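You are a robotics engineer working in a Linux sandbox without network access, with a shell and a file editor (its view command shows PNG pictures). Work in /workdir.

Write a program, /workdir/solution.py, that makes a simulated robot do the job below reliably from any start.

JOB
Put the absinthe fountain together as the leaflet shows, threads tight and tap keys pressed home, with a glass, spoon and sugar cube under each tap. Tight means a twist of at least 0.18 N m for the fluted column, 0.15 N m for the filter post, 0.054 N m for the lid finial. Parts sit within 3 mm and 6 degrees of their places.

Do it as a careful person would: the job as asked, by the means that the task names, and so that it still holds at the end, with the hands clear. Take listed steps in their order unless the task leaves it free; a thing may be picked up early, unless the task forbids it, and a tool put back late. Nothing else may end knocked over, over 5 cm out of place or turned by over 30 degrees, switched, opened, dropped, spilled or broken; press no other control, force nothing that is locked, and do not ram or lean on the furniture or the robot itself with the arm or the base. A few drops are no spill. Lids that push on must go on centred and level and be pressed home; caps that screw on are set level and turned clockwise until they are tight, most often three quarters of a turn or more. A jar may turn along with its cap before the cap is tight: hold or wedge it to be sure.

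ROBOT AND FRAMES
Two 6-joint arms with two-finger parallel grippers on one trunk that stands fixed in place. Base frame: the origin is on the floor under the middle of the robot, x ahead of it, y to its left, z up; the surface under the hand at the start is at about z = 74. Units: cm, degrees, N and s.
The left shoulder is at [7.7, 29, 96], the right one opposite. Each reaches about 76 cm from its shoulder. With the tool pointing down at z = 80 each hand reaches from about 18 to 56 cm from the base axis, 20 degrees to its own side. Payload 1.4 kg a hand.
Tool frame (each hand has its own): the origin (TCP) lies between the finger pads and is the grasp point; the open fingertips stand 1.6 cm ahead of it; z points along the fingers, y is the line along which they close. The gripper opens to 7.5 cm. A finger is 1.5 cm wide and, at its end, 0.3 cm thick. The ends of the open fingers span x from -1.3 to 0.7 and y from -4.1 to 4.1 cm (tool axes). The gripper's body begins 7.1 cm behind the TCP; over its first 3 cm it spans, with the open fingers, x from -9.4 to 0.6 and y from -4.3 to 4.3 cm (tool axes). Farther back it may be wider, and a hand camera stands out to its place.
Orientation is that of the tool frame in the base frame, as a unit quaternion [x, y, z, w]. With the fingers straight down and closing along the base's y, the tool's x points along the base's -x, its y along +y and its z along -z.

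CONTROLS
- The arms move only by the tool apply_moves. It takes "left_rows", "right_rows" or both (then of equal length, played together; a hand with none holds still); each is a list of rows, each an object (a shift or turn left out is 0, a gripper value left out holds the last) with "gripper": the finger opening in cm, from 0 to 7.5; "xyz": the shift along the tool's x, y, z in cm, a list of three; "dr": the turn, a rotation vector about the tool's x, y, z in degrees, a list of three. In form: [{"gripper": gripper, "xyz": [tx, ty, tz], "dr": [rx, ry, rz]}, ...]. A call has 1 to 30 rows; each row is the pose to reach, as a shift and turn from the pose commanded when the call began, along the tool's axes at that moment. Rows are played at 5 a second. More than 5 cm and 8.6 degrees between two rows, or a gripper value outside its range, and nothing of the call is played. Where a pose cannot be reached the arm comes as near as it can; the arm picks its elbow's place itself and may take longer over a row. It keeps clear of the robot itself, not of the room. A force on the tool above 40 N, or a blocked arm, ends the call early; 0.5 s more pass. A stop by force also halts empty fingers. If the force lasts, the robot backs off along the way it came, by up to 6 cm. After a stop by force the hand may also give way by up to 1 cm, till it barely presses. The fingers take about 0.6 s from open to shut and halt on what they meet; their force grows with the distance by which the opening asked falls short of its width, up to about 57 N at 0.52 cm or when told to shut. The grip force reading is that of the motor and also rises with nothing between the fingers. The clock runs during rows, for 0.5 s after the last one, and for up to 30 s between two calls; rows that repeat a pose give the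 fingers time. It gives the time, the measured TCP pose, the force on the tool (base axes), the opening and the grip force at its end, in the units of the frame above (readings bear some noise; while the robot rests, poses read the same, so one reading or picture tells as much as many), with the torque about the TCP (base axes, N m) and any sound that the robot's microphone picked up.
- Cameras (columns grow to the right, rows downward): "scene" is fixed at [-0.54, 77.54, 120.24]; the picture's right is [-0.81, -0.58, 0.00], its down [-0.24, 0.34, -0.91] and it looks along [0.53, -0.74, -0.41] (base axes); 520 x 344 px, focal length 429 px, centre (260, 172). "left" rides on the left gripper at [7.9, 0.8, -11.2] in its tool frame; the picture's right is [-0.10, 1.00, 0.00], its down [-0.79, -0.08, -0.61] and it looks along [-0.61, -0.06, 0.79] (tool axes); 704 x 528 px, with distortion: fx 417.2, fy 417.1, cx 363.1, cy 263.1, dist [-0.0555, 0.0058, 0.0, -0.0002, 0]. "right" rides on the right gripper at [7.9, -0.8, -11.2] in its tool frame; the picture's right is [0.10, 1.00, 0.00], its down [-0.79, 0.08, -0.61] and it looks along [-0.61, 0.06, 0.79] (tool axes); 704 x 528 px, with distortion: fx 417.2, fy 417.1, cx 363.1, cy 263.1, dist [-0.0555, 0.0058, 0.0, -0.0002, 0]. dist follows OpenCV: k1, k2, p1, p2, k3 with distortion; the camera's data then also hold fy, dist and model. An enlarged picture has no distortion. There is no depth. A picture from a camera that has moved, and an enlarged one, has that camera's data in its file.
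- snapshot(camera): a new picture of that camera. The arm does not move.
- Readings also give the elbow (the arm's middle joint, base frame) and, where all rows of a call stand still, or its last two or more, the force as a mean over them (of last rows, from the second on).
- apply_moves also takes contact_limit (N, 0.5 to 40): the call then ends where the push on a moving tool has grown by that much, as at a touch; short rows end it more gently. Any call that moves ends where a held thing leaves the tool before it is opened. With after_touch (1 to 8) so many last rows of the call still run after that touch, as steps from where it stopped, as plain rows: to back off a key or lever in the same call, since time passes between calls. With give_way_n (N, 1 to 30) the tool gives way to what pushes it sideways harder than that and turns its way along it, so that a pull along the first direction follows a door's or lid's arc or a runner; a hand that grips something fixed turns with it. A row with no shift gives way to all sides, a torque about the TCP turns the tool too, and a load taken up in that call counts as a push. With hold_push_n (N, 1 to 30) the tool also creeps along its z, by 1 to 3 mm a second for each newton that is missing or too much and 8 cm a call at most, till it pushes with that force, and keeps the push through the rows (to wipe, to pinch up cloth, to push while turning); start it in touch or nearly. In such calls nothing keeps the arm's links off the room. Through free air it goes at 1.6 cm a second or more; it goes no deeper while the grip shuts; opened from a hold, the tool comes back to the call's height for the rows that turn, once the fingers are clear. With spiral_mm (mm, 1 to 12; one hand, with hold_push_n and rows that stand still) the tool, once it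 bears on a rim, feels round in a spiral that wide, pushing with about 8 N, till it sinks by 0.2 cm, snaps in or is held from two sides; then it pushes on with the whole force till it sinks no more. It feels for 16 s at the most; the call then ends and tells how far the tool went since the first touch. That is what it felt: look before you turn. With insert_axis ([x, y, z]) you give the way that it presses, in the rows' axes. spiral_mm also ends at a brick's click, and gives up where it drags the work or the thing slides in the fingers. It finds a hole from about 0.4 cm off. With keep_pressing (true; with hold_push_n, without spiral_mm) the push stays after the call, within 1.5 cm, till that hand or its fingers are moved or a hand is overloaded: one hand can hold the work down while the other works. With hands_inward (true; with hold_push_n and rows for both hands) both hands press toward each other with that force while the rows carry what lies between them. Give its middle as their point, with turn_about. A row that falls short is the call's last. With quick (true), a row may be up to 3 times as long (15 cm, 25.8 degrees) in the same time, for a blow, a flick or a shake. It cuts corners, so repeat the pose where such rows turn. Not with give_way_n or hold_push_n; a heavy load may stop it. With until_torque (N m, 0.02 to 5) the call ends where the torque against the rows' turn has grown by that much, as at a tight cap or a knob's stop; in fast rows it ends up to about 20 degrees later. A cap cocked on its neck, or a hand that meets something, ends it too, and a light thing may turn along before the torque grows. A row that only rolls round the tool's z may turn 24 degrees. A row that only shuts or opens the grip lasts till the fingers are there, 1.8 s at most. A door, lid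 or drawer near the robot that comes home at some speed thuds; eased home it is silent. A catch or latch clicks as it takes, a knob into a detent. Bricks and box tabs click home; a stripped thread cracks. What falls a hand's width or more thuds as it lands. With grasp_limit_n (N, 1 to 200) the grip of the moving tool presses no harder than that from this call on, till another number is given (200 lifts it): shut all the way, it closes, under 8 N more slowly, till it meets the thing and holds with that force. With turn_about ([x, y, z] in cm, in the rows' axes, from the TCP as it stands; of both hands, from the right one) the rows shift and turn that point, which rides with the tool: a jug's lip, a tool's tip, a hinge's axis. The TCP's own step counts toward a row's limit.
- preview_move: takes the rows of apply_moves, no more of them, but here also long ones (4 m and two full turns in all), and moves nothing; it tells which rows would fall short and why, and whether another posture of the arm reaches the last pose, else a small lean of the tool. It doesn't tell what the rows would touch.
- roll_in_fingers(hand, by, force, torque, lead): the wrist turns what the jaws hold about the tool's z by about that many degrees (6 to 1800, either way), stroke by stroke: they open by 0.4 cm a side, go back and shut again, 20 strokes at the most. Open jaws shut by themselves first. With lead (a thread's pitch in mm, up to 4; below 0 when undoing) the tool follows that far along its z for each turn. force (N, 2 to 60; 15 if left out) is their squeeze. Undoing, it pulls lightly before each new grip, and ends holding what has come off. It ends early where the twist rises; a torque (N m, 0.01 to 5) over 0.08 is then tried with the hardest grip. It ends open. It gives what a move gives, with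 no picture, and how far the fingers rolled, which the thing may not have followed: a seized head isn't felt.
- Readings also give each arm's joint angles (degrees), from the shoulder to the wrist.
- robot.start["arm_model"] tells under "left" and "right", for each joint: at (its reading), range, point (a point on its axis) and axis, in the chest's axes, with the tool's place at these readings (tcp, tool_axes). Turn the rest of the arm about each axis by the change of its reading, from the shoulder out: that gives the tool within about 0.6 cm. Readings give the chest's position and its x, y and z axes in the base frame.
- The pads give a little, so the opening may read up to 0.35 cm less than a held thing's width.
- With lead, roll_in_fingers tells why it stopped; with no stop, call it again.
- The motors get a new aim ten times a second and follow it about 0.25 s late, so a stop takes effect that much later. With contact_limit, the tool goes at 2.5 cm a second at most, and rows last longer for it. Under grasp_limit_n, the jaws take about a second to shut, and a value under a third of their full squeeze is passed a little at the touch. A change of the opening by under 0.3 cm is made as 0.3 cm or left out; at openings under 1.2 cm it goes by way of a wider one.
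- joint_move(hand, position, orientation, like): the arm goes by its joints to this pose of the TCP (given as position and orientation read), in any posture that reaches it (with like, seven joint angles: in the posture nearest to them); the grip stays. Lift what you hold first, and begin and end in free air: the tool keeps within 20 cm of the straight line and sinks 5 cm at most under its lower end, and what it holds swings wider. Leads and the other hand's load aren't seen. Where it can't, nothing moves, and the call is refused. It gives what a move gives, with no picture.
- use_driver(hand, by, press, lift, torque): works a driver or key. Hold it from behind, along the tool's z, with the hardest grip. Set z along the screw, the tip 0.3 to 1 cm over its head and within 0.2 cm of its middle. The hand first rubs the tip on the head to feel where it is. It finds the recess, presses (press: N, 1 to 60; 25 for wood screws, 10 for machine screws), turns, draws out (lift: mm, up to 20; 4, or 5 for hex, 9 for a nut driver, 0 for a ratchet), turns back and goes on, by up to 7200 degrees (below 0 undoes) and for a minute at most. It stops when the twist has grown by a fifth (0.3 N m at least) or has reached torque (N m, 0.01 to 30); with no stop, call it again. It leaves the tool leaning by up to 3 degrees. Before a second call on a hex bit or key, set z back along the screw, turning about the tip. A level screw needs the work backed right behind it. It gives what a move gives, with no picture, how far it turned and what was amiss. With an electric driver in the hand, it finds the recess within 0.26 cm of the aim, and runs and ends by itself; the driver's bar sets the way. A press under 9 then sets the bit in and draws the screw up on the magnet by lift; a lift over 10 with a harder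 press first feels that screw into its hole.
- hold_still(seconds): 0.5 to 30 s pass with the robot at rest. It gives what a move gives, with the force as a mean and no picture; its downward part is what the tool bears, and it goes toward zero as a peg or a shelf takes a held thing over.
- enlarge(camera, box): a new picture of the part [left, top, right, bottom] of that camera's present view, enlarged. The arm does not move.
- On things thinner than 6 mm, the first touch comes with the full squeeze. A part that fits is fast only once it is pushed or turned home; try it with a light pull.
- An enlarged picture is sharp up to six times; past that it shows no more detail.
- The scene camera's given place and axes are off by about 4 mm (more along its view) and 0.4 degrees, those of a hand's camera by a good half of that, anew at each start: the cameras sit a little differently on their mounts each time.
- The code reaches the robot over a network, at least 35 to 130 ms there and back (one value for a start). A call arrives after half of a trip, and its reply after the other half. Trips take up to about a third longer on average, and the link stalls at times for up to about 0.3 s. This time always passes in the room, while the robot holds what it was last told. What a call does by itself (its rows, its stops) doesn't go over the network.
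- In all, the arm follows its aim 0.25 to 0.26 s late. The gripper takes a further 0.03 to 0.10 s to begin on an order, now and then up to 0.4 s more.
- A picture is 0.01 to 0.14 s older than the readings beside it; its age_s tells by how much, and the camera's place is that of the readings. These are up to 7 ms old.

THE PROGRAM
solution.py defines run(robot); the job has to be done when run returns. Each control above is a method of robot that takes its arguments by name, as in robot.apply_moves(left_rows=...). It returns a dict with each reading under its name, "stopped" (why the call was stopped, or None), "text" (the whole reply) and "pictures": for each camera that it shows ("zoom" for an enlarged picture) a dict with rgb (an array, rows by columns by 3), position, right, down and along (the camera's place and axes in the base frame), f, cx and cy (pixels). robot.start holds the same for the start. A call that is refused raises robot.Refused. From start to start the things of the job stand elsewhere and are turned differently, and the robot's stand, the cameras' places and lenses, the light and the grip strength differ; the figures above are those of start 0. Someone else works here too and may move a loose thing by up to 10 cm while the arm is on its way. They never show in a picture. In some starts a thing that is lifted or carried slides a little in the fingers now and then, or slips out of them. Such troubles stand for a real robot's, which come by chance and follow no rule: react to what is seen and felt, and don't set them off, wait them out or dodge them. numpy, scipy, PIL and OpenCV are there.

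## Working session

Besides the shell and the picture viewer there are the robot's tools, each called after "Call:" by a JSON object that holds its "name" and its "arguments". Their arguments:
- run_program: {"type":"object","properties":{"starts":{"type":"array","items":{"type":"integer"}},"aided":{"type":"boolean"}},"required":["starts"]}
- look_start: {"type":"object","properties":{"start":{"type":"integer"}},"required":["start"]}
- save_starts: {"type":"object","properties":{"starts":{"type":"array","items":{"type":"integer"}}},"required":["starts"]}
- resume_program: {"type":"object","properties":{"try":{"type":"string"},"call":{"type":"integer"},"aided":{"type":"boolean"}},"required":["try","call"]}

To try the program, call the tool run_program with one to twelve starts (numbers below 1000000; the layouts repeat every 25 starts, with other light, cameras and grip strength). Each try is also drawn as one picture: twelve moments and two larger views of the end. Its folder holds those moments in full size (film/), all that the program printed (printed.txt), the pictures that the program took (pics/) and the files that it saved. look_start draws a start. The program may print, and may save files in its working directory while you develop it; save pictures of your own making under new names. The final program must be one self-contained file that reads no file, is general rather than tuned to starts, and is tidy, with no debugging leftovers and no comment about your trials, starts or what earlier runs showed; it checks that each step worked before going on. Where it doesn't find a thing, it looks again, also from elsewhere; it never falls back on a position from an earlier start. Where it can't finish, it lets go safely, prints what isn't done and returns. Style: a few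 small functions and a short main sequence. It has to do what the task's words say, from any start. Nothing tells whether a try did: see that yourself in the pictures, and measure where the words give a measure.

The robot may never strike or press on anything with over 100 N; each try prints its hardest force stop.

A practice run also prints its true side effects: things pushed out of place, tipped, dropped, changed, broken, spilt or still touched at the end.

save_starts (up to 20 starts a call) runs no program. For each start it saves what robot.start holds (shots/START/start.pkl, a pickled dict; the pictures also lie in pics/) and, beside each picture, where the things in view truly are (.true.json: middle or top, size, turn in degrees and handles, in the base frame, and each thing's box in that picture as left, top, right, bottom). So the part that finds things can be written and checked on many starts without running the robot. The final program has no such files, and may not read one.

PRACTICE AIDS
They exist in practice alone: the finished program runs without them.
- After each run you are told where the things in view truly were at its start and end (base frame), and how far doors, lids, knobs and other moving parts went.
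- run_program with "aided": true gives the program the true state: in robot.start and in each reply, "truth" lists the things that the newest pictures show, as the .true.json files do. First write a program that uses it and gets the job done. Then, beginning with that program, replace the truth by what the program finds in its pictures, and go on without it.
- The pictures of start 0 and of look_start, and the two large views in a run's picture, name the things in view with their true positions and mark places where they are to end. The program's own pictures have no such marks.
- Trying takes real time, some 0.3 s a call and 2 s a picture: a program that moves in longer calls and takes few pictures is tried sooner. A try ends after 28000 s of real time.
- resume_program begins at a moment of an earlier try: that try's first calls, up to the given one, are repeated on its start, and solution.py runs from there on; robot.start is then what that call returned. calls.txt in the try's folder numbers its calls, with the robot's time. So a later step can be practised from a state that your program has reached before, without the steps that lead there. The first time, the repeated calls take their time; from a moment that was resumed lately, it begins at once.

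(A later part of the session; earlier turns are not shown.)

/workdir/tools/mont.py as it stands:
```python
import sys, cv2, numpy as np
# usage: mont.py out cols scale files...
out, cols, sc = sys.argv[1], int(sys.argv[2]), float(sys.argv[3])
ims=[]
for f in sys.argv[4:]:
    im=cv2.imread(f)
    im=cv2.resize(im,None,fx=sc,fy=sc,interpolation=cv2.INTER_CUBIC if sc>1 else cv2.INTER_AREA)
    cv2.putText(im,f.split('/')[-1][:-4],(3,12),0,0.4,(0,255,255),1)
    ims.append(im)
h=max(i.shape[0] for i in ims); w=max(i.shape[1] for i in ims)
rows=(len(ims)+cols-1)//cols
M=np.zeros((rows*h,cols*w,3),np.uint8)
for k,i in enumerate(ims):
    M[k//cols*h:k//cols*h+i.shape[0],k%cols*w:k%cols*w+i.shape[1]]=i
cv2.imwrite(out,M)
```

View /workdir/tmp/sc0.png

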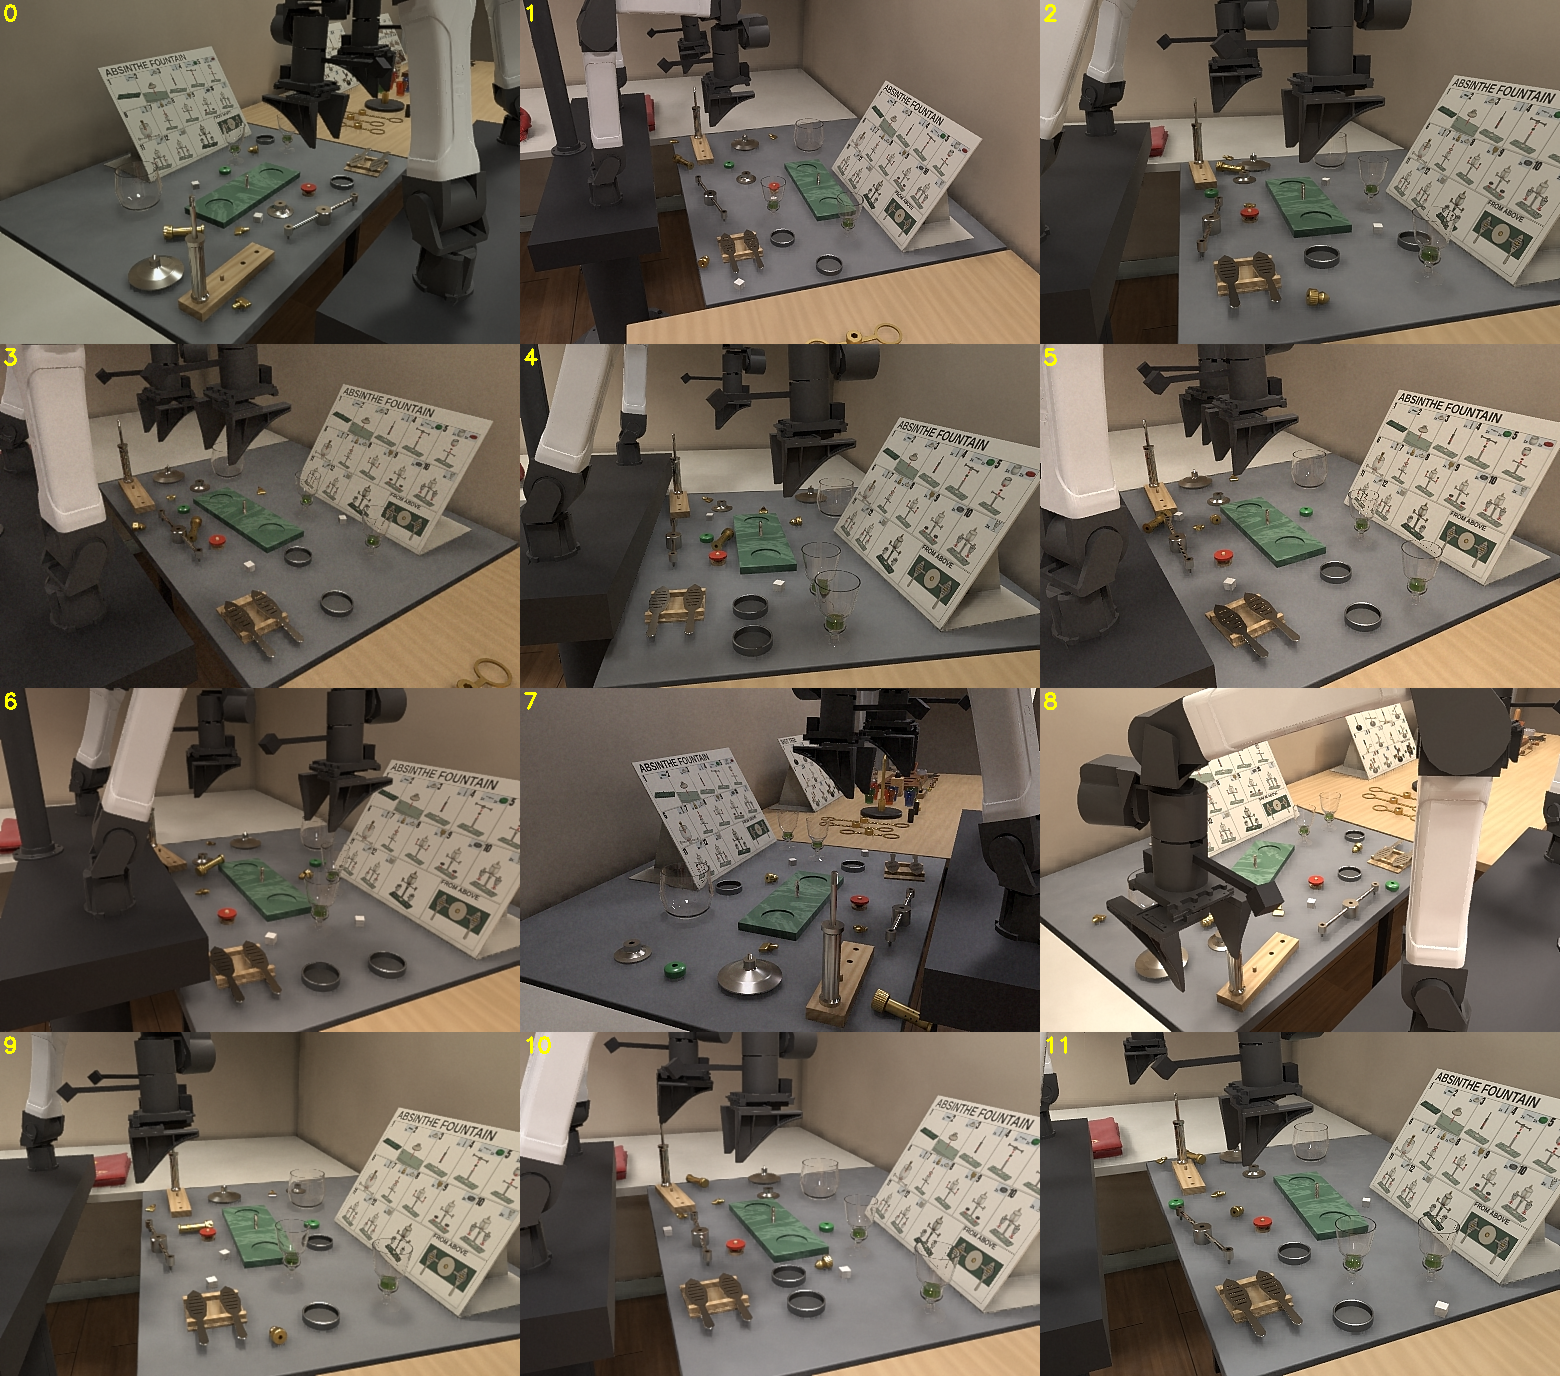

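View /workdir/tmp/sc1.png

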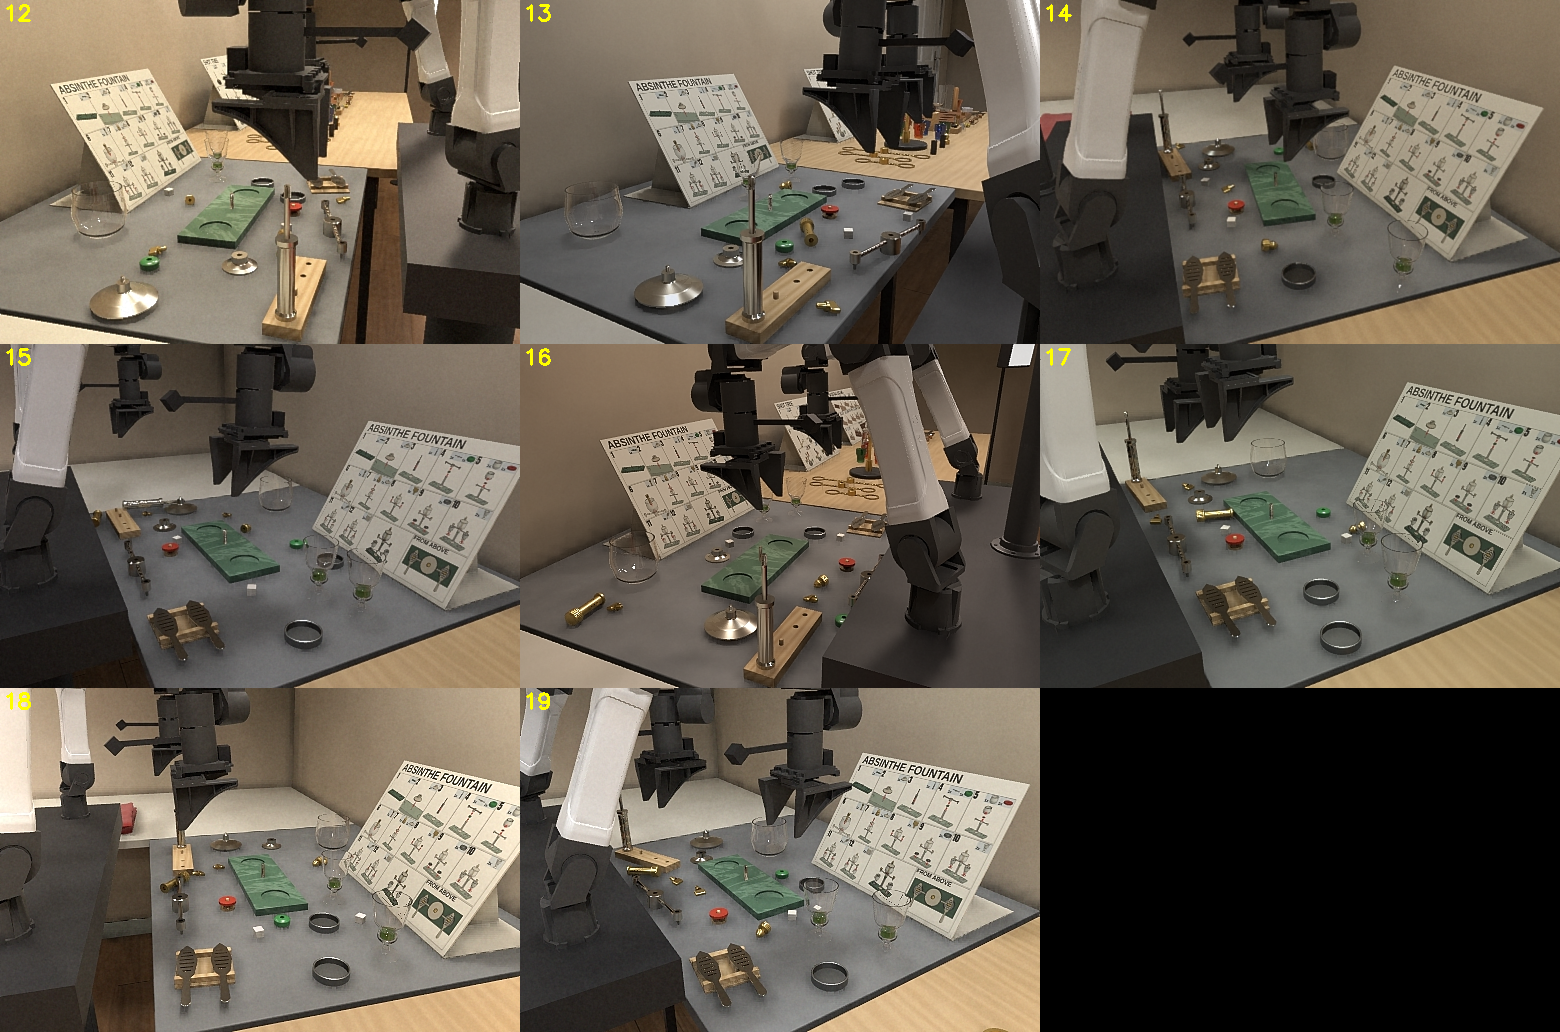

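```bash
cd /workdir; python3 - <<'E'
import json,collections
T=collections.defaultdict(list)
for s in range(20):
    seen=set()
    for c in ['scene','left','right']:
        for t in json.load(open(f'shots/{s}/pics/000_{c}.true.json'))['things']:
            k=(t['name'],tuple(t['centre']))
            if k in seen: continue
            seen.add(k); T[t['name']].append((s,t))
for n,l in T.items():
    print('##',n,len(l), set(tuple(t['size']) for s,t in l), set(k for s,t in l for k in t))
    print('; '.join(f"{s}:{t['centre'][0]:.0f},{t['centre'][1]:.0f},{t['centre'][2]} y{t['yaw']:.0f}"+(f" t{t['tilt']}" if t['tilt'] else '') for s,t in l))
E
```

```text
## marble plinth 20 {(30.0, 11.0, 5.0)} {'name', 'centre', 'tilt', 'yaw', 'foot_top_z', 'box', 'size'}
0:54,7,76.5 y-90; 1:60,-19,76.5 y-91; 2:49,2,76.5 y-90; 3:48,-3,76.5 y-84; 4:39,-3,76.5 y-90; 5:44,2,76.5 y-90; 6:39,-8,76.5 y-90; 7:44,7,76.5 y-90; 8:65,0,76.5 y113; 9:54,4,76.5 y-91; 10:47,-2,76.5 y-86; 11:59,-4,76.5 y-94; 12:49,7,76.5 y-90; 13:56,-14,76.5 y90; 14:41,7,76.5 y-95; 15:43,-7,76.5 y-89; 16:45,5,76.5 y-90; 17:44,2,76.5 y-90; 18:49,2,76.5 y-90; 19:44,-8,76.5 y-90
## bell foot 20 {(5.8, 5.8, 2.2)} {'name', 'centre', 'tilt', 'yaw', 'foot_top_z', 'box', 'size'}
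0:43,10,75.1 y174; 1:42,-8,75.1 y126; 2:39,22,75.1 y-3; 3:47,19,75.1 y115; 4:31,22,75.1 y19; 5:40,23,75.1 y-113; 6:32,14,75.1 y-83; 7:61,36,75.1 y-90; 8:51,24,75.1 y-93; 9:72,32,75.1 y-55; 10:53,19,75.1 y85; 11:52,18,75.1 y-94; 12:41,28,75.1 y-168; 13:51,7,75.1 y-83; 14:29,27,75.1 y-89; 15:35,12,75.1 y-90; 16:56,5,75.1 y101; 17:35,23,75.1 y-56; 18:58,27,75.1 y-59; 19:42,12,75.1 y5
## green knop 20 {(3.2, 3.2, 1.6)} {'name', 'centre', 'tilt', 'yaw', 'foot_top_z', 'box', 'size'}
0:66,1,74.8 y30; 1:38,1,74.8 y65; 2:30,12,74.8 y-57; 3:37,8,74.8 y140; 4:27,-1,74.8 y-75; 5:55,5,74.8 y110; 6:57,-0,74.8 y-147; 7:51,39,74.8 y38; 8:36,-15,74.8 y-70; 9:67,5,74.8 y146; 10:58,-6,74.8 y-76; 11:31,6,74.8 y-70; 12:55,32,74.8 y-100; 13:46,-1,74.8 y16; 14:49,30,74.8 y27; 15:58,-13,74.8 y83; 16:21,19,74.8 y34; 17:56,1,74.8 y161; 18:48,-17,74.8 y-111; 19:53,-9,74.8 y-132
## tap crosspiece 20 {(21.7, 3.4, 3.0)} {'name', 'centre', 'tilt', 'yaw', 'foot_top_z', 'box', 'size'}
0:34,8,75.5 y76; 1:30,-18,75.5 y-79; 2:29,-7,75.5 y-102; 3:31,-3,75.5 y-90; 4:20,-3,75.5 y94; 5:25,4,75.5 y-94; 6:18,-6,75.5 y-93; 7:23,8,75.5 y-91; 8:38,0,75.5 y-89; 9:32,1,75.5 y101; 10:32,-5,75.5 y-92; 11:33,-10,75.5 y-77; 12:28,11,75.5 y105; 13:30,-10,75.5 y-104; 14:21,7,75.5 y-90; 15:23,-10,75.5 y-92; 16:21,4,75.5 y88; 17:24,0,75.5 y-95; 18:29,-6,75.5 y-94; 19:24,-6,75.5 y-84
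## rubber gasket 20 {(3.6, 3.6, 0.5)} {'name', 'centre', 'tilt', 'yaw', 'foot_top_z', 'box', 'size'}
0:42,-1,75.6 y-101; 1:48,-17,75.6 y-63; 2:37,-3,75.6 y-84; 3:37,-10,75.6 y-86; 4:29,-12,75.6 y-101; 5:31,-6,75.6 y-94; 6:27,-20,75.6 y-76; 7:32,4,75.6 y-119; 8:50,-4,75.6 y-87; 9:43,4,75.6 y-103; 10:37,-10,75.6 y-95; 11:45,-10,75.6 y-69; 12:37,3,75.6 y-92; 13:46,-20,75.6 y-60; 14:31,1,75.6 y-81; 15:32,-4,75.6 y-103; 16:27,-2,75.6 y-63; 17:34,-3,75.6 y-74; 18:39,-8,75.6 y-79; 19:32,-19,75.6 y-92
## fountain bowl 20 {(9.9, 9.7, 9.0)} {'name', 'centre', 'tilt', 'yaw', 'foot_top_z', 'box', 'size'}
0:70,25,78.5 y88; 1:66,7,78.5 y-66; 2:64,29,78.5 y107; 3:58,22,78.5 y175; 4:60,13,78.5 y-166; 5:66,21,78.5 y-166; 6:65,12,78.5 y-97; 7:62,20,78.5 y-31; 8:69,26,78.5 y178; 9:71,19,78.5 y177; 10:65,15,78.5 y112; 11:70,23,78.5 y54; 12:70,22,78.5 y-151; 13:79,11,78.5 y99; 14:62,23,78.5 y-81; 15:67,13,78.5 y40; 16:66,20,78.5 y13; 17:56,31,78.5 y113; 18:75,21,78.5 y153; 19:59,6,78.5 y-25
## domed lid 20 {(9.3, 9.3, 4.4)} {'name', 'centre', 'tilt', 'yaw', 'foot_top_z', 'box', 'size'}
0:48,40,76.2 y90; 1:46,14,76.2 y23; 2:43,33,76.2 y-86; 3:42,30,76.2 y-173; 4:57,27,76.2 y38; 5:39,38,76.2 y-41; 6:47,22,76.2 y-71; 7:40,36,76.2 y-68; 8:55,35,76.2 y177; 9:51,30,76.2 y162; 10:55,33,76.2 y62; 11:52,32,76.2 y2; 12:53,42,76.2 y1; 13:52,20,76.2 y-87; 14:33,37,76.2 y-84; 15:42,24,76.2 y-89; 16:38,28,76.2 y34; 17:43,34,76.2 y-95; 18:45,30,76.2 y143; 19:47,22,76.2 y171
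## pewter saucer 40 {(5.8, 5.8, 1.4)} {'name', 'centre', 'tilt', 'yaw', 'foot_top_z', 'box', 'size'}
0:38,-10,74.7 y92; 0:71,-24,74.7 y-114; 1:44,-39,74.7 y-3; 1:51,-51,74.7 y-124; 2:46,-22,74.7 y-33; 2:63,-20,74.7 y-87; 3:45,-39,74.7 y-1; 3:48,-24,74.7 y-174; 4:34,-31,74.7 y-4; 4:34,-40,74.7 y-55; 5:47,-21,74.7 y-38; 5:43,-34,74.7 y-25; 6:44,-44,74.7 y0; 6:33,-43,74.7 y-97; 7:60,6,74.7 y81; 7:39,-18,74.7 y176; 8:47,-13,74.7 y19; 8:58,-32,74.7 y-96; 9:65,-5,74.7 y-22; 9:56,-30,74.7 y83; 10:43,-23,74.7 y-168; 10:43,-32,74.7 y164; 11:47,-22,74.7 y175; 11:48,-41,74.7 y-179; 12:48,-13,74.7 y-102; 12:39,-5,74.7 y-16; 13:54,-34,74.7 y-81; 13:51,-44,74.7 y-152; 14:54,7,74.7 y-163; 14:36,-26,74.7 y83; 15:60,-24,74.7 y150; 15:41,-43,74.7 y-117; 16:58,-10,74.7 y-7; 16:41,-18,74.7 y-53; 17:40,-25,74.7 y13; 17:37,-36,74.7 y34; 18:55,-20,74.7 y116; 18:50,-34,74.7 y-41; 19:56,-17,74.7 y116; 19:39,-45,74.7 y-174
## absinthe glass 40 {(6.2, 6.0, 10.5)} {'name', 'centre', 'tilt', 'yaw', 'foot_top_z', 'box', 'size'}
0:61,-22,79.2 y178; 0:68,-6,79.2 y103; 1:44,-30,79.2 y-125; 1:59,-42,79.2 y1; 2:63,-1,79.2 y75; 2:60,-31,79.2 y143; 3:62,-31,79.2 y45; 3:62,-9,79.2 y-130; 4:46,-32,79.2 y155; 4:46,-42,79.2 y143; 5:58,-12,79.2 y-63; 5:53,-35,79.2 y8; 6:52,-16,79.2 y117; 6:41,-30,79.2 y-26; 7:60,-28,79.2 y98; 7:50,-23,79.2 y-160; 8:67,-20,79.2 y-90; 8:68,-33,79.2 y-108; 9:55,-17,79.2 y163; 9:68,-29,79.2 y121; 10:59,-17,79.2 y66; 10:60,-40,79.2 y158; 11:52,-32,79.2 y94; 11:64,-37,79.2 y-63; 12:60,-15,79.2 y-14; 12:64,-25,79.2 y172; 13:67,-41,79.2 y-168; 13:68,-22,79.2 y116; 14:47,-16,79.2 y126; 14:51,-33,79.2 y-40; 15:51,-33,79.2 y95; 15:54,-41,79.2 y2; 16:58,-22,79.2 y87; 16:52,-32,79.2 y-133; 17:54,-19,79.2 y146; 17:50,-32,79.2 y34; 18:61,-10,79.2 y-172; 18:61,-31,79.2 y-119; 19:45,-34,79.2 y96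; 19:52,-44,79.2 y-178
## slotted spoon 40 {(14.8, 3.3, 0.2)} {'name', 'centre', 'tilt', 'yaw', 'foot_top_z', 'box', 'size'}
0:35,-26,75.6 y-86; 0:40,-26,75.6 y-86; 1:31,-42,75.6 y-90; 1:36,-42,75.6 y-90; 2:31,-27,75.6 y-89; 2:36,-27,75.6 y-89; 3:29,-36,75.6 y-90; 3:34,-36,75.6 y-90; 4:20,-31,75.6 y-91; 4:25,-31,75.6 y-91; 5:25,-28,75.6 y-83; 5:30,-27,75.6 y-83; 6:21,-37,75.6 y-94; 6:26,-37,75.6 y-94; 7:25,-23,75.6 y-81; 7:30,-22,75.6 y-81; 8:40,-30,75.6 y-90; 8:45,-30,75.6 y-90; 9:38,-27,75.6 y-89; 9:43,-27,75.6 y-89; 10:28,-28,75.6 y-87; 10:33,-28,75.6 y-87; 11:34,-34,75.6 y-86; 11:39,-33,75.6 y-86; 12:31,-20,75.6 y-73; 12:36,-18,75.6 y-73; 13:33,-40,75.6 y-96; 13:38,-41,75.6 y-96; 14:19,-23,75.6 y-96; 14:24,-23,75.6 y-96; 15:23,-35,75.6 y-90; 15:28,-35,75.6 y-90; 16:27,-31,75.6 y-88; 16:32,-31,75.6 y-88; 17:24,-23,75.6 y-91; 17:30,-23,75.6 y-91; 18:28,-30,75.6 y-96; 18:34,-30,75.6 y-96; 19:23,-36,75.6 y-97; 19:28,-37,75.6 y-97
## sugar cube 40 {(1.6, 1.6, 1.5)} {'name', 'centre', 'tilt', 'yaw', 'foot_top_z', 'box', 'size'}
0:45,15,74.7 y108; 0:66,12,74.7 y-121; 1:31,-52,74.7 y-141; 1:46,-23,74.7 y127; 2:59,-14,74.7 y-16; 2:58,15,74.7 y-135; 3:38,-21,74.7 y-87; 3:67,-17,74.7 y-28; 4:40,-25,74.7 y147; 4:28,14,74.7 y78; 5:28,-15,74.7 y-140; 5:29,18,74.7 y-53; 6:49,-31,74.7 y58; 6:31,-30,74.7 y-135; 7:39,-30,74.7 y-58; 7:54,-16,74.7 y-136; 8:46,3,74.7 y-157; 8:35,-36,74.7 y170; 9:45,-6,74.7 y-63; 9:41,-16,74.7 y12; 10:26,2,74.7 y93; 10:53,-25,74.7 y-94; 11:60,-44,74.7 y-53; 11:69,-8,74.7 y-125; 12:67,-2,74.7 y-16; 12:37,12,74.7 y141; 13:39,-12,74.7 y-62; 13:32,-27,74.7 y-1; 14:26,16,74.7 y146; 14:28,-5,74.7 y72; 15:35,1,74.7 y-159; 15:40,-28,74.7 y-119; 16:34,-18,74.7 y-9; 16:57,-2,74.7 y-117; 17:34,3,74.7 y49; 17:54,-12,74.7 y99; 18:42,-20,74.7 y-174; 18:62,-20,74.7 y126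; 19:44,-26,74.7 y-128; 19:50,-27,74.7 y-69
## fluted column 20 {(2.8, 2.8, 17.6)} {'name', 'centre', 'tilt', 'yaw', 'foot_top_z', 'box', 'size'}
0:37,41,84.6 y-90; 1:32,21,84.6 y-90; 2:28,34,84.6 y-86; 3:31,30,84.6 y-94; 4:18,32,84.6 y-84; 5:28,38,84.6 y-94; 6:21,26,84.6 y-79; 7:28,39,84.6 y-89; 8:38,32,84.6 y-79; 9:38,36,84.6 y-89; 10:28,30,84.6 y-81; 11:37,28,84.6 y-92; 12:30,42,84.6 y-92; 13:37,21,84.6 y-90; 14:19,37,84.6 y-83; 15:36,27,76.5 y-87 t94; 16:28,36,84.6 y-90; 17:23,38,84.6 y-86; 18:32,28,84.6 y-93; 19:26,25,84.6 y-66
```

```bash
cd /workdir; cat > tools/camfit.py <<'E'
import json,pickle,numpy as np,cv2
from scipy.optimize import least_squares
from scipy.spatial.transform import Rotation as Ro
def circ(r,z,n=36):
    a=np.linspace(0,2*np.pi,n,endpoint=False); return np.c_[r*np.cos(a),r*np.sin(a),np.full(n,z)]
def pts(t):
    n=t['name']; c=np.array(t['centre']); 
    if n=='pewter saucer': P=np.r_[circ(2.9,-.7),circ(2.9,.7)]
    elif n=='sugar cube': P=np.array([[x,y,z] for x in(-.8,.8) for y in(-.8,.8) for z in(-.75,.75)])
    elif n=='rubber gasket': P=np.r_[circ(1.8,-.25),circ(1.8,.25)]
    elif n=='green knop': P=np.r_[circ(1.6,-.3),circ(1.6,.3),circ(1.1,.8),circ(1.1,-.8)]
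    elif n=='bell foot': P=np.r_[circ(2.9,-1.1),circ(2.9,-.8),circ(1.1,1.1)]
    elif n=='domed lid': P=np.r_[circ(4.65,-1.6),circ(.3,2.2)]
    else: return None
    return P@Ro.from_euler('z',t['yaw'],degrees=True).as_matrix().T+c
def proj(cam,R,p,P):
    X=(P-p)@R; x=X[:,:2]/X[:,2:]
    if 'dist' in cam:
        r2=(x**2).sum(1,keepdims=True); x=x*(1+cam['dist'][0]*r2+cam['dist'][1]*r2**2)
    return x*cam['f']+[cam['cx'],cam['cy']]
def fit(cam,things):
    R0=np.c_[cam['right'],cam['down'],cam['along']]; p0=np.array(cam['position'])
    L=[(pts(t),np.array(t['box'])) for t in things if 'box' in t and pts(t) is not None and not t['tilt']]
    if len(L)<4: return None
    def res(v):
        R=Ro.from_rotvec(v[:3]).as_matrix()@R0; p=p0+v[3:]
        o=[]
        for P,b in L:
            u=proj(cam,R,p,P); o+=list(np.r_[u.min(0),u.max(0)]-b)
        return np.array(o)
    s=least_squares(res,np.zeros(6),loss='soft_l1',f_scale=3,x_scale=[.01]*3+[.3]*3)
    s=least_squares(res,s.x,loss='cauchy',f_scale=1,x_scale=[.01]*3+[.3]*3)
    return s.x,np.median(abs(s.fun)),len(L),R0,p0
if __name__=='__main__':
  np.set_printoptions(precision=2,suppress=True)
  for s in range(20):
    d=pickle.load(open(f'shots/{s}/start.pkl','rb'))
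    for c in ['left','right']:
        r=fit(d['pictures'][c],json.load(open(f'shots/{s}/pics/000_{c}.true.json'))['things'])
        if r is None: continue
        v,e,n,R0,p0=r
        tcp=np.array(d[c+'_position'])
        print(s,c,n,'%.2f'%e,'rot',np.degrees(v[:3]),'cam',v[3:],'tcp',Ro.from_rotvec(v[:3]).apply(tcp-p0)+p0+v[3:]-tcp)
E
python3 tools/camfit.py
```

```text
0 left 8 0.33 rot [ 4.33  0.51 -3.88] cam [ 0.54  0.67 -0.22] tcp [ 0.39  0.98 -0.35]
0 right 6 0.41 rot [1.   3.07 2.05] cam [ 0.67 -0.88  0.49] tcp [ 0.02 -0.41  0.1 ]
1 right 8 0.53 rot [ 2.28 -0.89 -0.27] cam [-0.27  0.05 -0.35] tcp [-0.09  0.45 -0.19]
2 left 6 0.41 rot [ 3.27 -2.36 -1.78] cam [-0.25 -0.23 -0.41] tcp [ 0.18  0.14 -0.12]
3 left 6 0.59 rot [0.2  2.06 1.85] cam [0.32 0.3  0.64] tcp [-0.06  0.59  0.36]
3 right 7 0.45 rot [-0.12 -3.22 -0.58] cam [-0.73  0.41 -0.46] tcp [-0.1   0.31  0.  ]
5 left 7 0.50 rot [0.15 2.58 7.46] cam [ 0.41 -0.37  0.09] tcp [-0.05  0.64 -0.25]
5 right 5 0.39 rot [-0.1  -1.88 -0.63] cam [-0.3  0.2 -0.1] tcp [0.07 0.09 0.17]
6 left 5 0.29 rot [ 3.88 -0.16 -6.45] cam [ 0.62  1.49 -0.05] tcp [ 0.56  1.32 -0.08]
6 right 4 0.44 rot [ 0.21  4.24 -1.94] cam [3.41 0.78 2.8 ] tcp [2.57 0.58 2.26]
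7 left 7 0.49 rot [ 3.49 -0.11 -5.38] cam [-0.1   1.05  0.03] tcp [-0.14  0.98  0.  ]
7 right 8 0.42 rot [-2.59 -1.78  2.18] cam [-0.22 -0.08 -0.55] tcp [ 0.09 -0.27 -0.33]
8 right 6 0.49 rot [2.61 4.72 0.11] cam [1.36 1.24 0.09] tcp [ 0.41  1.78 -0.47]
9 left 7 0.38 rot [-0.91  0.62  0.82] cam [-0.08  0.27  0.07] tcp [-0.19  0.21 -0.  ]
9 right 7 0.45 rot [-1.3  -1.84  0.99] cam [-0.14  0.31 -0.65] tcp [ 0.2   0.2  -0.41]
10 left 8 0.45 rot [ 2.75  3.82 -2.13] cam [0.76 1.05 0.74] tcp [-0.03  1.32  0.21]
10 right 7 0.38 rot [-3.14  1.92  1.05] cam [ 0.25 -0.18  0.33] tcp [-0.13 -0.65  0.04]
11 right 6 0.49 rot [-0.84 -2.41 -0.07] cam [-0.5   0.15 -0.48] tcp [-0.03 -0.02 -0.15]
12 left 6 0.42 rot [-3.14 -0.32  0.66] cam [ 0.14  0.17 -0.59] tcp [ 0.21 -0.34 -0.5 ]
12 right 4 0.44 rot [-0.93  1.32 -2.6 ] cam [-0.31 -0.09  0.05] tcp [-0.53 -0.62 -0.14]
13 left 8 0.57 rot [ 5.21  0.67 -4.47] cam [ 1.08  0.93 -0.82] tcp [ 0.88  1.32 -0.99]
13 right 8 0.32 rot [-0.36  3.64  0.69] cam [0.83 0.17 0.45] tcp [ 0.1   0.19 -0.04]
14 left 6 1.41 rot [ 1.15 -0.05 -0.45] cam [-0.07 -0.52  0.03] tcp [-0.07 -0.36  0.02]
14 right 4 0.30 rot [-0.9  -1.11  1.33] cam [-0.4   0.53  0.08] tcp [-0.21  0.54  0.22]
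15 right 5 0.46 rot [ 0.38  2.92 -1.1 ] cam [0.57 0.13 0.2 ] tcp [ 0.01  0.05 -0.19]
16 left 5 0.68 rot [-0.76  3.42  0.37] cam [ 0.74  1.03 -0.24] tcp [ 0.07  0.93 -0.68]
16 right 5 0.34 rot [-0.73  3.59  0.82] cam [ 0.36 -0.13  0.57] tcp [-0.36 -0.16  0.07]
17 left 6 0.27 rot [ 2.26  1.44 -0.18] cam [ 0.56  0.65 -0.23] tcp [ 0.28  1.08 -0.44]
17 right 8 0.30 rot [ 1.68 -4.4   0.32] cam [-0.53  0.1  -0.71] tcp [ 0.31  0.47 -0.07]
18 right 8 0.36 rot [ 0.36 -2.98 -1.08] cam [-0.44  0.4  -0.62] tcp [ 0.14  0.32 -0.19]
19 left 6 0.31 rot [-0.73  0.39  5.64] cam [-0.06 -0.75  0.27] tcp [-0.06 -0.1   0.23]
19 right 6 0.75 rot [ 1.28 -1.37  2.56] cam [-0.42 -0.67  0.03] tcp [-0.21 -0.06  0.24]
```

```bash
cd /workdir; cat > tools/kin0.py <<'E'
import numpy as np, pickle, time
from scipy.spatial.transform import Rotation as Ro
np.set_printoptions(precision=3,suppress=True,linewidth=160)
IDX=[0,1,3,4,5,6]
def rot(ax,a):
    return Ro.from_rotvec(np.asarray(ax,float)*np.radians(a)).as_matrix()
class Kin:
    def __init__(s,start,side):
        m=start['arm_model'][side]
        s.at=np.array(m['at'])[IDX]; s.rng=np.array(m['range'])[IDX]
        o=np.array(start['chest position'])
        s.pt=np.array(m['point'])[IDX]+o; s.ax=np.array(m['axis'])[IDX]; s.ax/=np.linalg.norm(s.ax,axis=1,keepdims=True)
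        s.tcp=np.array(m['tcp'])+o; s.R=Ro.from_matrix(np.array(m['tool_axes']).T).as_matrix()
    def fk(s,q):
        R=np.eye(3); t=np.zeros(3); P=[];A=[]
        for i in range(6):
            P.append(R@s.pt[i]+t); A.append(R@s.ax[i])
            r=rot(s.ax[i],q[i]-s.at[i]); t=R@(s.pt[i]-r@s.pt[i])+t; R=R@r
        return R@s.R,R@s.tcp+t,np.array(P),np.array(A)
if __name__=='__main__':
    for st in [0,1,2,8]:
        d=pickle.load(open(f'shots/{st}/start.pkl','rb'))
        for side in ['left','right']:
            k=Kin(d,side); R,p,P,A=k.fk([0,0,90,90,90,0])
            print(st,side,p,'\n',P.ravel(),'\n',A.ravel(),R.ravel())
E
python3 tools/kin0.py
```

```text
0 left [ 28.103  30.027 104.38 ] 
 [  6.01   30.02   91.92    8.011  30.022  96.01    8.013  30.017 122.41   32.508  30.02  128.408  36.46   30.024 121.011  32.511  30.028 117.477] 
 [ 0.  0. -1. -0.  1.  0. -0.  1. -0. -0.  1. -0.  1.  0. -0. -0.  0.  1.] [-1. -0.  0. -0.  1.  0. -0.  0. -1.]
0 right [ 28.109 -29.979 104.382] 
 [  6.01  -29.98   91.92    8.005 -29.978  96.01    8.01  -29.973 122.409  32.511 -29.98  128.408  36.464 -29.985 121.011  32.512 -29.979 117.478] 
 [ 0.  0.  1.  0.  1.  0.  0.  1.  0.  0.  1.  0. -1.  0. -0. -0. -0. -1.] [-1.  0. -0.  0.  1. -0.  0. -0. -1.]
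1 left [ 28.106  29.999 104.381] 
 [  6.     30.     91.92    7.996  29.994  96.01    8.001  29.999 122.415  32.497  29.995 128.408  36.454  30.001 121.013  32.502  30.001 117.477] 
 [ 0.  0. -1.  0.  1.  0.  0.  1. -0.  0.  1. -0.  1. -0.  0. -0.  0.  1.] [-1.  0.  0.  0.  1. -0. -0. -0. -1.]
1 right [ 28.103 -29.999 104.382] 
 [  6.    -30.     91.92    8.001 -29.996  96.01    8.002 -30.002 122.411  32.499 -30.    128.409  36.445 -30.004 121.012  32.503 -30.003 117.478] 
 [ 0.  0.  1. -0.  1.  0. -0.  1. -0. -0.  1.  0. -1. -0. -0.  0.  0. -1.] [-1. -0.  0. -0.  1.  0. -0.  0. -1.]
2 left [ 28.086  30.    104.357] 
 [  5.99   30.     91.9     7.99   29.993  95.99    7.991  29.998 122.393  32.495  30.    128.389  36.439  29.999 120.988  32.492  30.004 117.459] 
 [ 0.  0. -1. -0.  1.  0. -0.  1. -0. -0.  1. -0.  1.  0. -0.  0.  0.  1.] [-1. -0. -0. -0.  1. -0.  0. -0. -1.]
2 right [ 28.09  -30.001 104.359] 
 [  5.99  -30.     91.9     7.99  -29.997  95.99    7.987 -29.998 122.386  32.494 -29.991 128.389  36.438 -29.995 120.99   32.49  -29.993 117.459] 
 [ 0.  0.  1. -0.  1.  0. -0.  1. -0. -0.  1.  0. -1. -0.  0. -0. -0. -1.] [-1.  0. -0.  0.  1. -0.  0. -0. -1.]
8 left [ 28.124  30.008 104.378] 
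 [  6.02   30.     91.92    8.016  29.999  96.01    8.024  30.001 122.41   32.522  30.001 128.41   36.473  29.998 121.006  32.516  30.002 117.479] 
 [ 0.  0. -1. -0.  1.  0. -0.  1.  0. -0.  1.  0.  1. -0. -0.  0. -0.  1.] [-1. -0. -0. -0.  1.  0.  0.  0. -1.]
8 right [ 28.12  -30.004 104.379] 
 [  6.02  -30.     91.92    8.022 -30.     96.01    8.019 -30.002 122.409  32.524 -29.995 128.406  36.474 -30.002 121.008  32.521 -29.998 117.475] 
 [ 0.  0.  1.  0.  1.  0.  0.  1.  0.  0.  1. -0. -1.  0. -0.  0.  0. -1.] [-1. -0.  0. -0.  1.  0. -0.  0. -1.]
```

```bash
cd /workdir; cat > tools/base0.py <<'E'
import numpy as np, time, pickle, os
from scipy.spatial.transform import Rotation as Ro
np.set_printoptions(precision=2,suppress=True,linewidth=200)
def tool(yaw,pitch,roll=0):
    """yaw: heading, pitch: below horizontal (90 = down)"""
    D=np.diag([-1.,1,-1])
    return Ro.from_euler('z',yaw,degrees=True).as_matrix()@Ro.from_euler('y',pitch-90,degrees=True).as_matrix()@D@Ro.from_euler('z',roll,degrees=True).as_matrix()
class Arm:
    def __init__(s,robot,side):
        s.robot=robot; s.side=side; s.r=robot.start
        s.R,s.p=s.read()
    def read(s):
        return Ro.from_quat(s.r[s.side+'_orientation']).as_matrix(),np.array(s.r[s.side+'_position'])
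    def go(s,p,R=None,grip=None,step=4.0,hold=0,**kw):
        R=s.R if R is None else R; p=np.array(p,float)
        d=s.R.T@(p-s.p); w=Ro.from_matrix(s.R.T@R).as_rotvec(degrees=True)
        n=max(1,int(np.ceil(max(np.linalg.norm(d)/step,np.linalg.norm(w)/8))))
        rows=[dict(xyz=list(d*min(1,(i+1)/n)),dr=list(w*min(1,(i+1)/n)),**({} if grip is None else {'gripper':grip})) for i in range(n+hold)]
        t=time.time()
        s.r=s.robot.apply_moves(**{s.side+'_rows':rows},**kw)
        s.R,s.p=R,p
        Rm,pm=s.read()
        print(s.side,'go',p,'n',n,'err',pm-p,Ro.from_matrix(Rm@R.T).as_rotvec(degrees=True),'q',s.r[s.side+'_joint angles'],'F',s.r[s.side+'_ft_force'],'t',s.r['time_s'],'real %.2f'%(time.time()-t),s.r['stopped'],list(s.r.get('pictures',{})))
        return s.r
E
cat > solution.py <<'E'
import sys,os,time
print(os.getcwd(), os.listdir('.'), os.cpu_count())
try: print(os.listdir('/workdir'))
except Exception as e: print(e)
E
cat tools/base0.py >> solution.py; cat >> solution.py <<'E'
def run(robot):
    print(dir(robot))
    L=Arm(robot,'left'); R=Arm(robot,'right')
    r=L.go([32,20,100],tool(0,90)); print(r['text']); print(list(r))
    t=time.time(); r=robot.snapshot(camera='left'); print(time.time()-t, r['text'], list(r))
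    t=time.time(); r=robot.enlarge(camera='left',box=[200,100,400,250]); print(time.time()-t, r['text'], list(r), r['pictures']['zoom']['rgb'].shape)
    r=robot.hold_still(seconds=1); print(r['text'])
    L.go([40,20,100],tool(0,70))
    L.go([45,20,100],tool(0,50))
    L.go([45,20,100],tool(0,50))
    L.go([45,20.3,100],tool(0,50))
    L.go([45,20.6,100],tool(0,50))
    L.go([45,20.9,100],tool(0,50))
    L.go([45,20.6,100],tool(0,50))
    L.go([45,20.3,100],tool(0,50))
    L.go([45,20,100],tool(0,50))
    L.go([50,15,105],tool(-15,20))
    robot.snapshot(camera='left')
    r=robot.preview_move(left_rows=[dict(xyz=[0,0,40])]); print(r['text'], list(r))
    robot.enlarge(camera='scene',box=[150,20,400,190])
E
```

```text
(no output)
```

Call:
{"name": "run_program", "arguments": {"starts": [0]}}

```text
start 0: the program ran to its end; ended at 12 s after 17 calls; force stops 0; side effects: none; picture: runs/003_start0/film.png
truly, at the start (base frame, cm): marble plinth middle [54.0, 7.0, 76.5], turned -90.0 degrees; bell foot middle [43.0, 9.7, 75.1], turned 174.0 degrees; green knop middle [65.6, 1.1, 74.8], turned 30.0 degrees; tap crosspiece middle [33.5, 8.0, 75.5], turned 76.0 degrees; rubber gasket middle [42.3, -1.2, 75.6], turned -101.0 degrees; fountain bowl middle [69.8, 25.1, 78.5], turned 88.0 degrees; domed lid middle [48.4, 39.9, 76.2], turned 90.0 degrees; pewter saucer middle [37.9, -9.8, 74.7], turned 92.0 degrees; absinthe glass middle [61.0, -21.5, 79.2], turned 178.0 degrees; slotted spoon middle [34.7, -26.3, 75.6], turned -86.0 degrees; sugar cube middle [44.7, 15.4, 74.7], turned 108.0 degrees; pewter saucer middle [70.6, -23.9, 74.7], turned -114.0 degrees; absinthe glass middle [68.4, -6.5, 79.2], turned 103.0 degrees; slotted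 spoon middle [40.1, -25.9, 75.6], turned -86.0 degrees; sugar cube middle [66.1, 11.7, 74.7], turned -121.0 degrees; fluted column middle [37.0, 41.2, 84.6], turned -90.0 degrees
truly, at the end (base frame, cm): marble plinth middle [54.0, 7.0, 76.5], turned -90.0 degrees; bell foot middle [43.0, 9.7, 75.1], turned 174.0 degrees; green knop middle [65.6, 1.1, 74.8], turned 30.0 degrees; tap crosspiece middle [33.5, 8.0, 75.5], turned 76.0 degrees; rubber gasket middle [42.3, -1.2, 75.6], turned -101.0 degrees; fountain bowl middle [69.8, 25.1, 78.5], turned 88.0 degrees; domed lid middle [48.4, 39.9, 76.2], turned 90.0 degrees; pewter saucer middle [37.9, -9.8, 74.7], turned 92.0 degrees; absinthe glass middle [61.0, -21.5, 79.2], turned 178.0 degrees; slotted spoon middle [34.7, -26.3, 75.6], turned -86.0 degrees; sugar cube middle [44.7, 15.4, 74.7], turned 108.0 degrees; pewter saucer middle [70.6, -23.9, 74.7], turned -114.0 degrees; absinthe glass middle [68.4, -6.5, 79.2], turned 103.0 degrees; slotted spoon middle [40.1, -25.9, 75.6], turned -86.0 degrees; sugar cube middle [66.1, 11.7, 74.7], turned -121.0 degrees; fluted column middle [37.0, 41.2, 84.6], turned -90.0 degrees
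_ft_force: [-0.1, 0.2, -1.1]
left_mean force: [0.25, -0.21, -0.92]
left_torque: [-0.02, -0.06, 0.01]
left_grip_width: 7.49
left_grasp_force: 0.0
left_joint angles: [18.4, 11.0, 0.0, 88.5, 80.8, 90.1, 18.5]
left_elbow: [12.69, 27.8, 121.89]
right_position: [31.42, -11.26, 98.4]
right_orientation: [0.0, 1.0, 0.003, 0.001]
right_ft_force: [-0.2, 0.1, -0.2]
right_mean force: [0.06, -0.05, -0.07]
right_torque: [-0.02, -0.02, 0.02]
right_grip_width: 7.49
right_grasp_force: 0.0
right_joint angles: [32.0, 17.5, 0.0, 83.5, 78.8, 89.7, 32.0]
right_elbow: [14.39, -24.72, 121.2]
chest position: [0.01, 0.02, 96.01]
chest axes: [[1.0, 0.0, 0.0], [0.0, 1.0, 0.0], [0.0, 0.0, 1.0]]
left go [ 40.  20. 100.] n 3 err [-0.09 -0.11 -0.12] [0.   0.66 0.  ] q [17.3, 10.0, 0.0, 89.1, 62.4, 95.6, 16.3] F [-5.1, 2.1, -4.4] t 3.8 real 0.47 None []
left go [ 45.  20. 100.] n 3 err [-0.07 -0.06 -0.13] [-0.25  0.74  0.03] q [17.4, 3.5, 0.0, 102.5, 36.0, 100.8, 13.8] F [5.3, -2.2, 2.5] t 5.0 real 0.48 None []
left go [ 45.  20. 100.] n 1 err [-0.07 -0.06 -0.15] [-0.25  0.85  0.03] q [17.4, 3.5, 0.0, 102.5, 36.1, 100.7, 13.9] F [2.7, -0.6, 0.5] t 5.7 real 0.30 None []
left go [ 45.   20.3 100. ] n 1 err [-0.04 -0.21 -0.14] [-0.04  0.85  0.11] q [17.2, 3.5, 0.0, 102.5, 36.1, 100.7, 13.6] F [3.4, -0.6, 0.5] t 6.5 real 0.41 None []
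left go [ 45.   20.6 100. ] n 1 err [-0.03 -0.12 -0.11] [0.07 0.48 0.15] q [16.7, 3.0, 0.0, 103.0, 35.7, 100.6, 13.1] F [4.8, -2.9, 2.8] t 7.2 real 0.31 None []
left go [ 45.   20.9 100. ] n 1 err [-0.01 -0.05 -0.18] [0.07 0.59 0.15] q [16.2, 3.0, 0.0, 103.3, 35.5, 100.4, 12.7] F [-3.6, -0.4, -2.4] t 8.0 real 0.31 None []
left go [ 45.   20.6 100. ] n 1 err [-0.03  0.05 -0.2 ] [0.11 0.48 0.04] q [16.4, 3.0, 0.0, 103.3, 35.4, 100.5, 12.8] F [0.0, 0.0, -1.1] t 8.8 real 0.31 None []
left go [ 45.   20.3 100. ] n 1 err [-0.08  0.1  -0.19] [ 0.04  0.48 -0.11] q [16.8, 3.0, 0.0, 103.3, 35.4, 100.5, 13.1] F [-1.1, 0.4, -1.8] t 9.5 real 0.30 None []
left go [ 45.  20. 100.] n 1 err [-0.06  0.06 -0.11] [-0.18  0.27 -0.19] q [17.3, 3.0, 0.0, 103.1, 35.4, 100.7, 13.4] F [-0.9, -0.3, -1.3] t 10.3 real 0.30 None []
left go [ 50.  15. 105.] n 5 err [0.14 0.14 0.06] [-0.3   0.32  0.46] q [20.3, -2.5, 0.0, 117.5, -4.6, 95.3, 2.3] F [3.5, -1.7, 3.4] t 11.8 real 0.58 None []
left hand would fall short: row 1 (row 1: the arm is stretched; short by 11.4 cm and 0.0 degrees; no clear posture reaches the last pose from here) ['stopped', 'text', 'left hand would fall short', 'pictures']
```

```bash
cd /workdir; head -c 3000 runs/003_start0/printed.txt; ls runs/003_start0/pics; python3 tools/mont.py tmp/a.png 2 1 runs/003_start0/pics/0{02,03,15}*.png runs/003_start0/pics/017*.png 2>/dev/null || python3 tools/mont.py tmp/a.png 2 1 $(ls runs/003_start0/pics/*.png | tail -4)
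```

```text
/workdir/runs/003_start0 ['.link', 'solution.py', 'printed.txt', 'pics'] 2
['shots', 'solution.py', 'tmp', 'tools', 'pics', 'start0', 'runs']
['Refused', '__class__', '__delattr__', '__dict__', '__dir__', '__doc__', '__eq__', '__firstlineno__', '__format__', '__ge__', '__getattr__', '__getattribute__', '__getstate__', '__gt__', '__hash__', '__init__', '__init_subclass__', '__le__', '__lt__', '__module__', '__ne__', '__new__', '__reduce__', '__reduce_ex__', '__repr__', '__setattr__', '__sizeof__', '__static_attributes__', '__str__', '__subclasshook__', '__weakref__', '_answer', '_n', 'start']
left go [ 32.  20. 100.] n 2 err [ 0.02 -0.05 -0.22] [0.23 0.23 0.11] q [18.3, 11.0, 0.0, 88.5, 80.8, 90.1, 18.4] F [0.8, -0.8, -1.5] t 1.0 real 0.41 None []
time_s: 1.0
left_position: [32.02, 19.95, 99.78]
left_orientation: [-0.001, 1.0, 0.002, -0.002]
left_ft_force: [0.8, -0.8, -1.5]
left_torque: [-0.06, -0.11, 0.09]
left_grip_width: 7.49
left_grasp_force: 0.0
left_joint angles: [18.3, 11.0, 0.0, 88.5, 80.8, 90.1, 18.4]
left_elbow: [12.69, 27.8, 121.89]
right_position: [31.41, -11.25, 98.39]
right_orientation: [-0.001, 1.0, 0.003, 0.0]
right_ft_force: [-1.1, -0.8, -0.7]
right_torque: [0.0, 0.02, -0.01]
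right_grip_width: 7.49
right_grasp_force: 0.1
right_joint angles: [32.1, 17.5, 0.0, 83.5, 78.8, 89.7, 32.0]
right_elbow: [14.39, -24.72, 121.2]
left joints allow a turn about the tool's z of: [140.0, -100.0]
chest position: [0.01, 0.02, 96.01]
chest axes: [[1.0, 0.0, 0.0], [0.0, 1.0, 0.0], [0.0, 0.0, 1.0]]
['stopped', 'text', 'time_s', 'left_position', 'left_orientation', 'left_ft_force', 'left_torque', 'left_grip_width', 'left_grasp_force', 'left_joint angles', 'left_elbow', 'right_position', 'right_orientation', 'right_ft_force', 'right_torque', 'right_grip_width', 'right_grasp_force', 'right_joint angles', 'right_elbow', "left joints allow a turn about the tool's z of", 'chest position', 'chest axes', 'pictures']
0.6771049499511719 taken ['stopped', 'text', 'taken', 'pictures']
0.4719269275665283 3.43 times; it has an f, cx and cy of its own ['stopped', 'text', '3.43 times; it has an f, cx and cy of its own', 'pictures'] (525, 704, 3)
time_s: 2.6
left_position: [32.05, 19.92, 99.76]
left_orientation: [-0.001, 1.0, 0.002, -0.002]
left_ft_force: [-0.1, 0.2, -1.1]
left_mean force: [0.25, -0.21, -0.92]
left_torque: [-0.02, -0.06, 0.01]
left_grip_width: 7.49
left_grasp_force: 0.0
left_joint angles: [18.4, 11.0, 0.0, 88.5, 80.8, 90.1, 18.5]
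left_elbow: [12.69, 27.8, 121.89]
right_position: [31.42, -11.26, 98.4]
right_orientation: [0.0, 1.0, 0.003, 0.001]
right_ft_force: [-0.2, 0.1, -0.2]
right_mean force: [0.06, -0.05, -0.07]
right_torque: [-0.02, -0.02, 0.02]
right_grip_width: 7.49
right_grasp_force: 0.0
right_joint angles: [32.0, 17.5, 0.0, 83.5, 78.8, 89.7, 32.0]
right_elbow: [14.39, -24.72, 121.2]
chest position: [0.01, 0.02, 96.01]
chest axes: [[1.0, 0.0, 0.0], [0.0, 1.0, 0.0], [0.0, 0.0, 1.0]]
left go [ 40.  20. 100.] n 3 err [-0.09 -0.11 -0.12] [0.   0.66000_left.json
000_left.png
000_right.json
000_right.png
000_scene.json
000_scene.png
002_left.json
002_left.png
003_zoom.json
003_zoom.png
017_left.json
017_left.png
019_zoom.json
019_zoom.png
```

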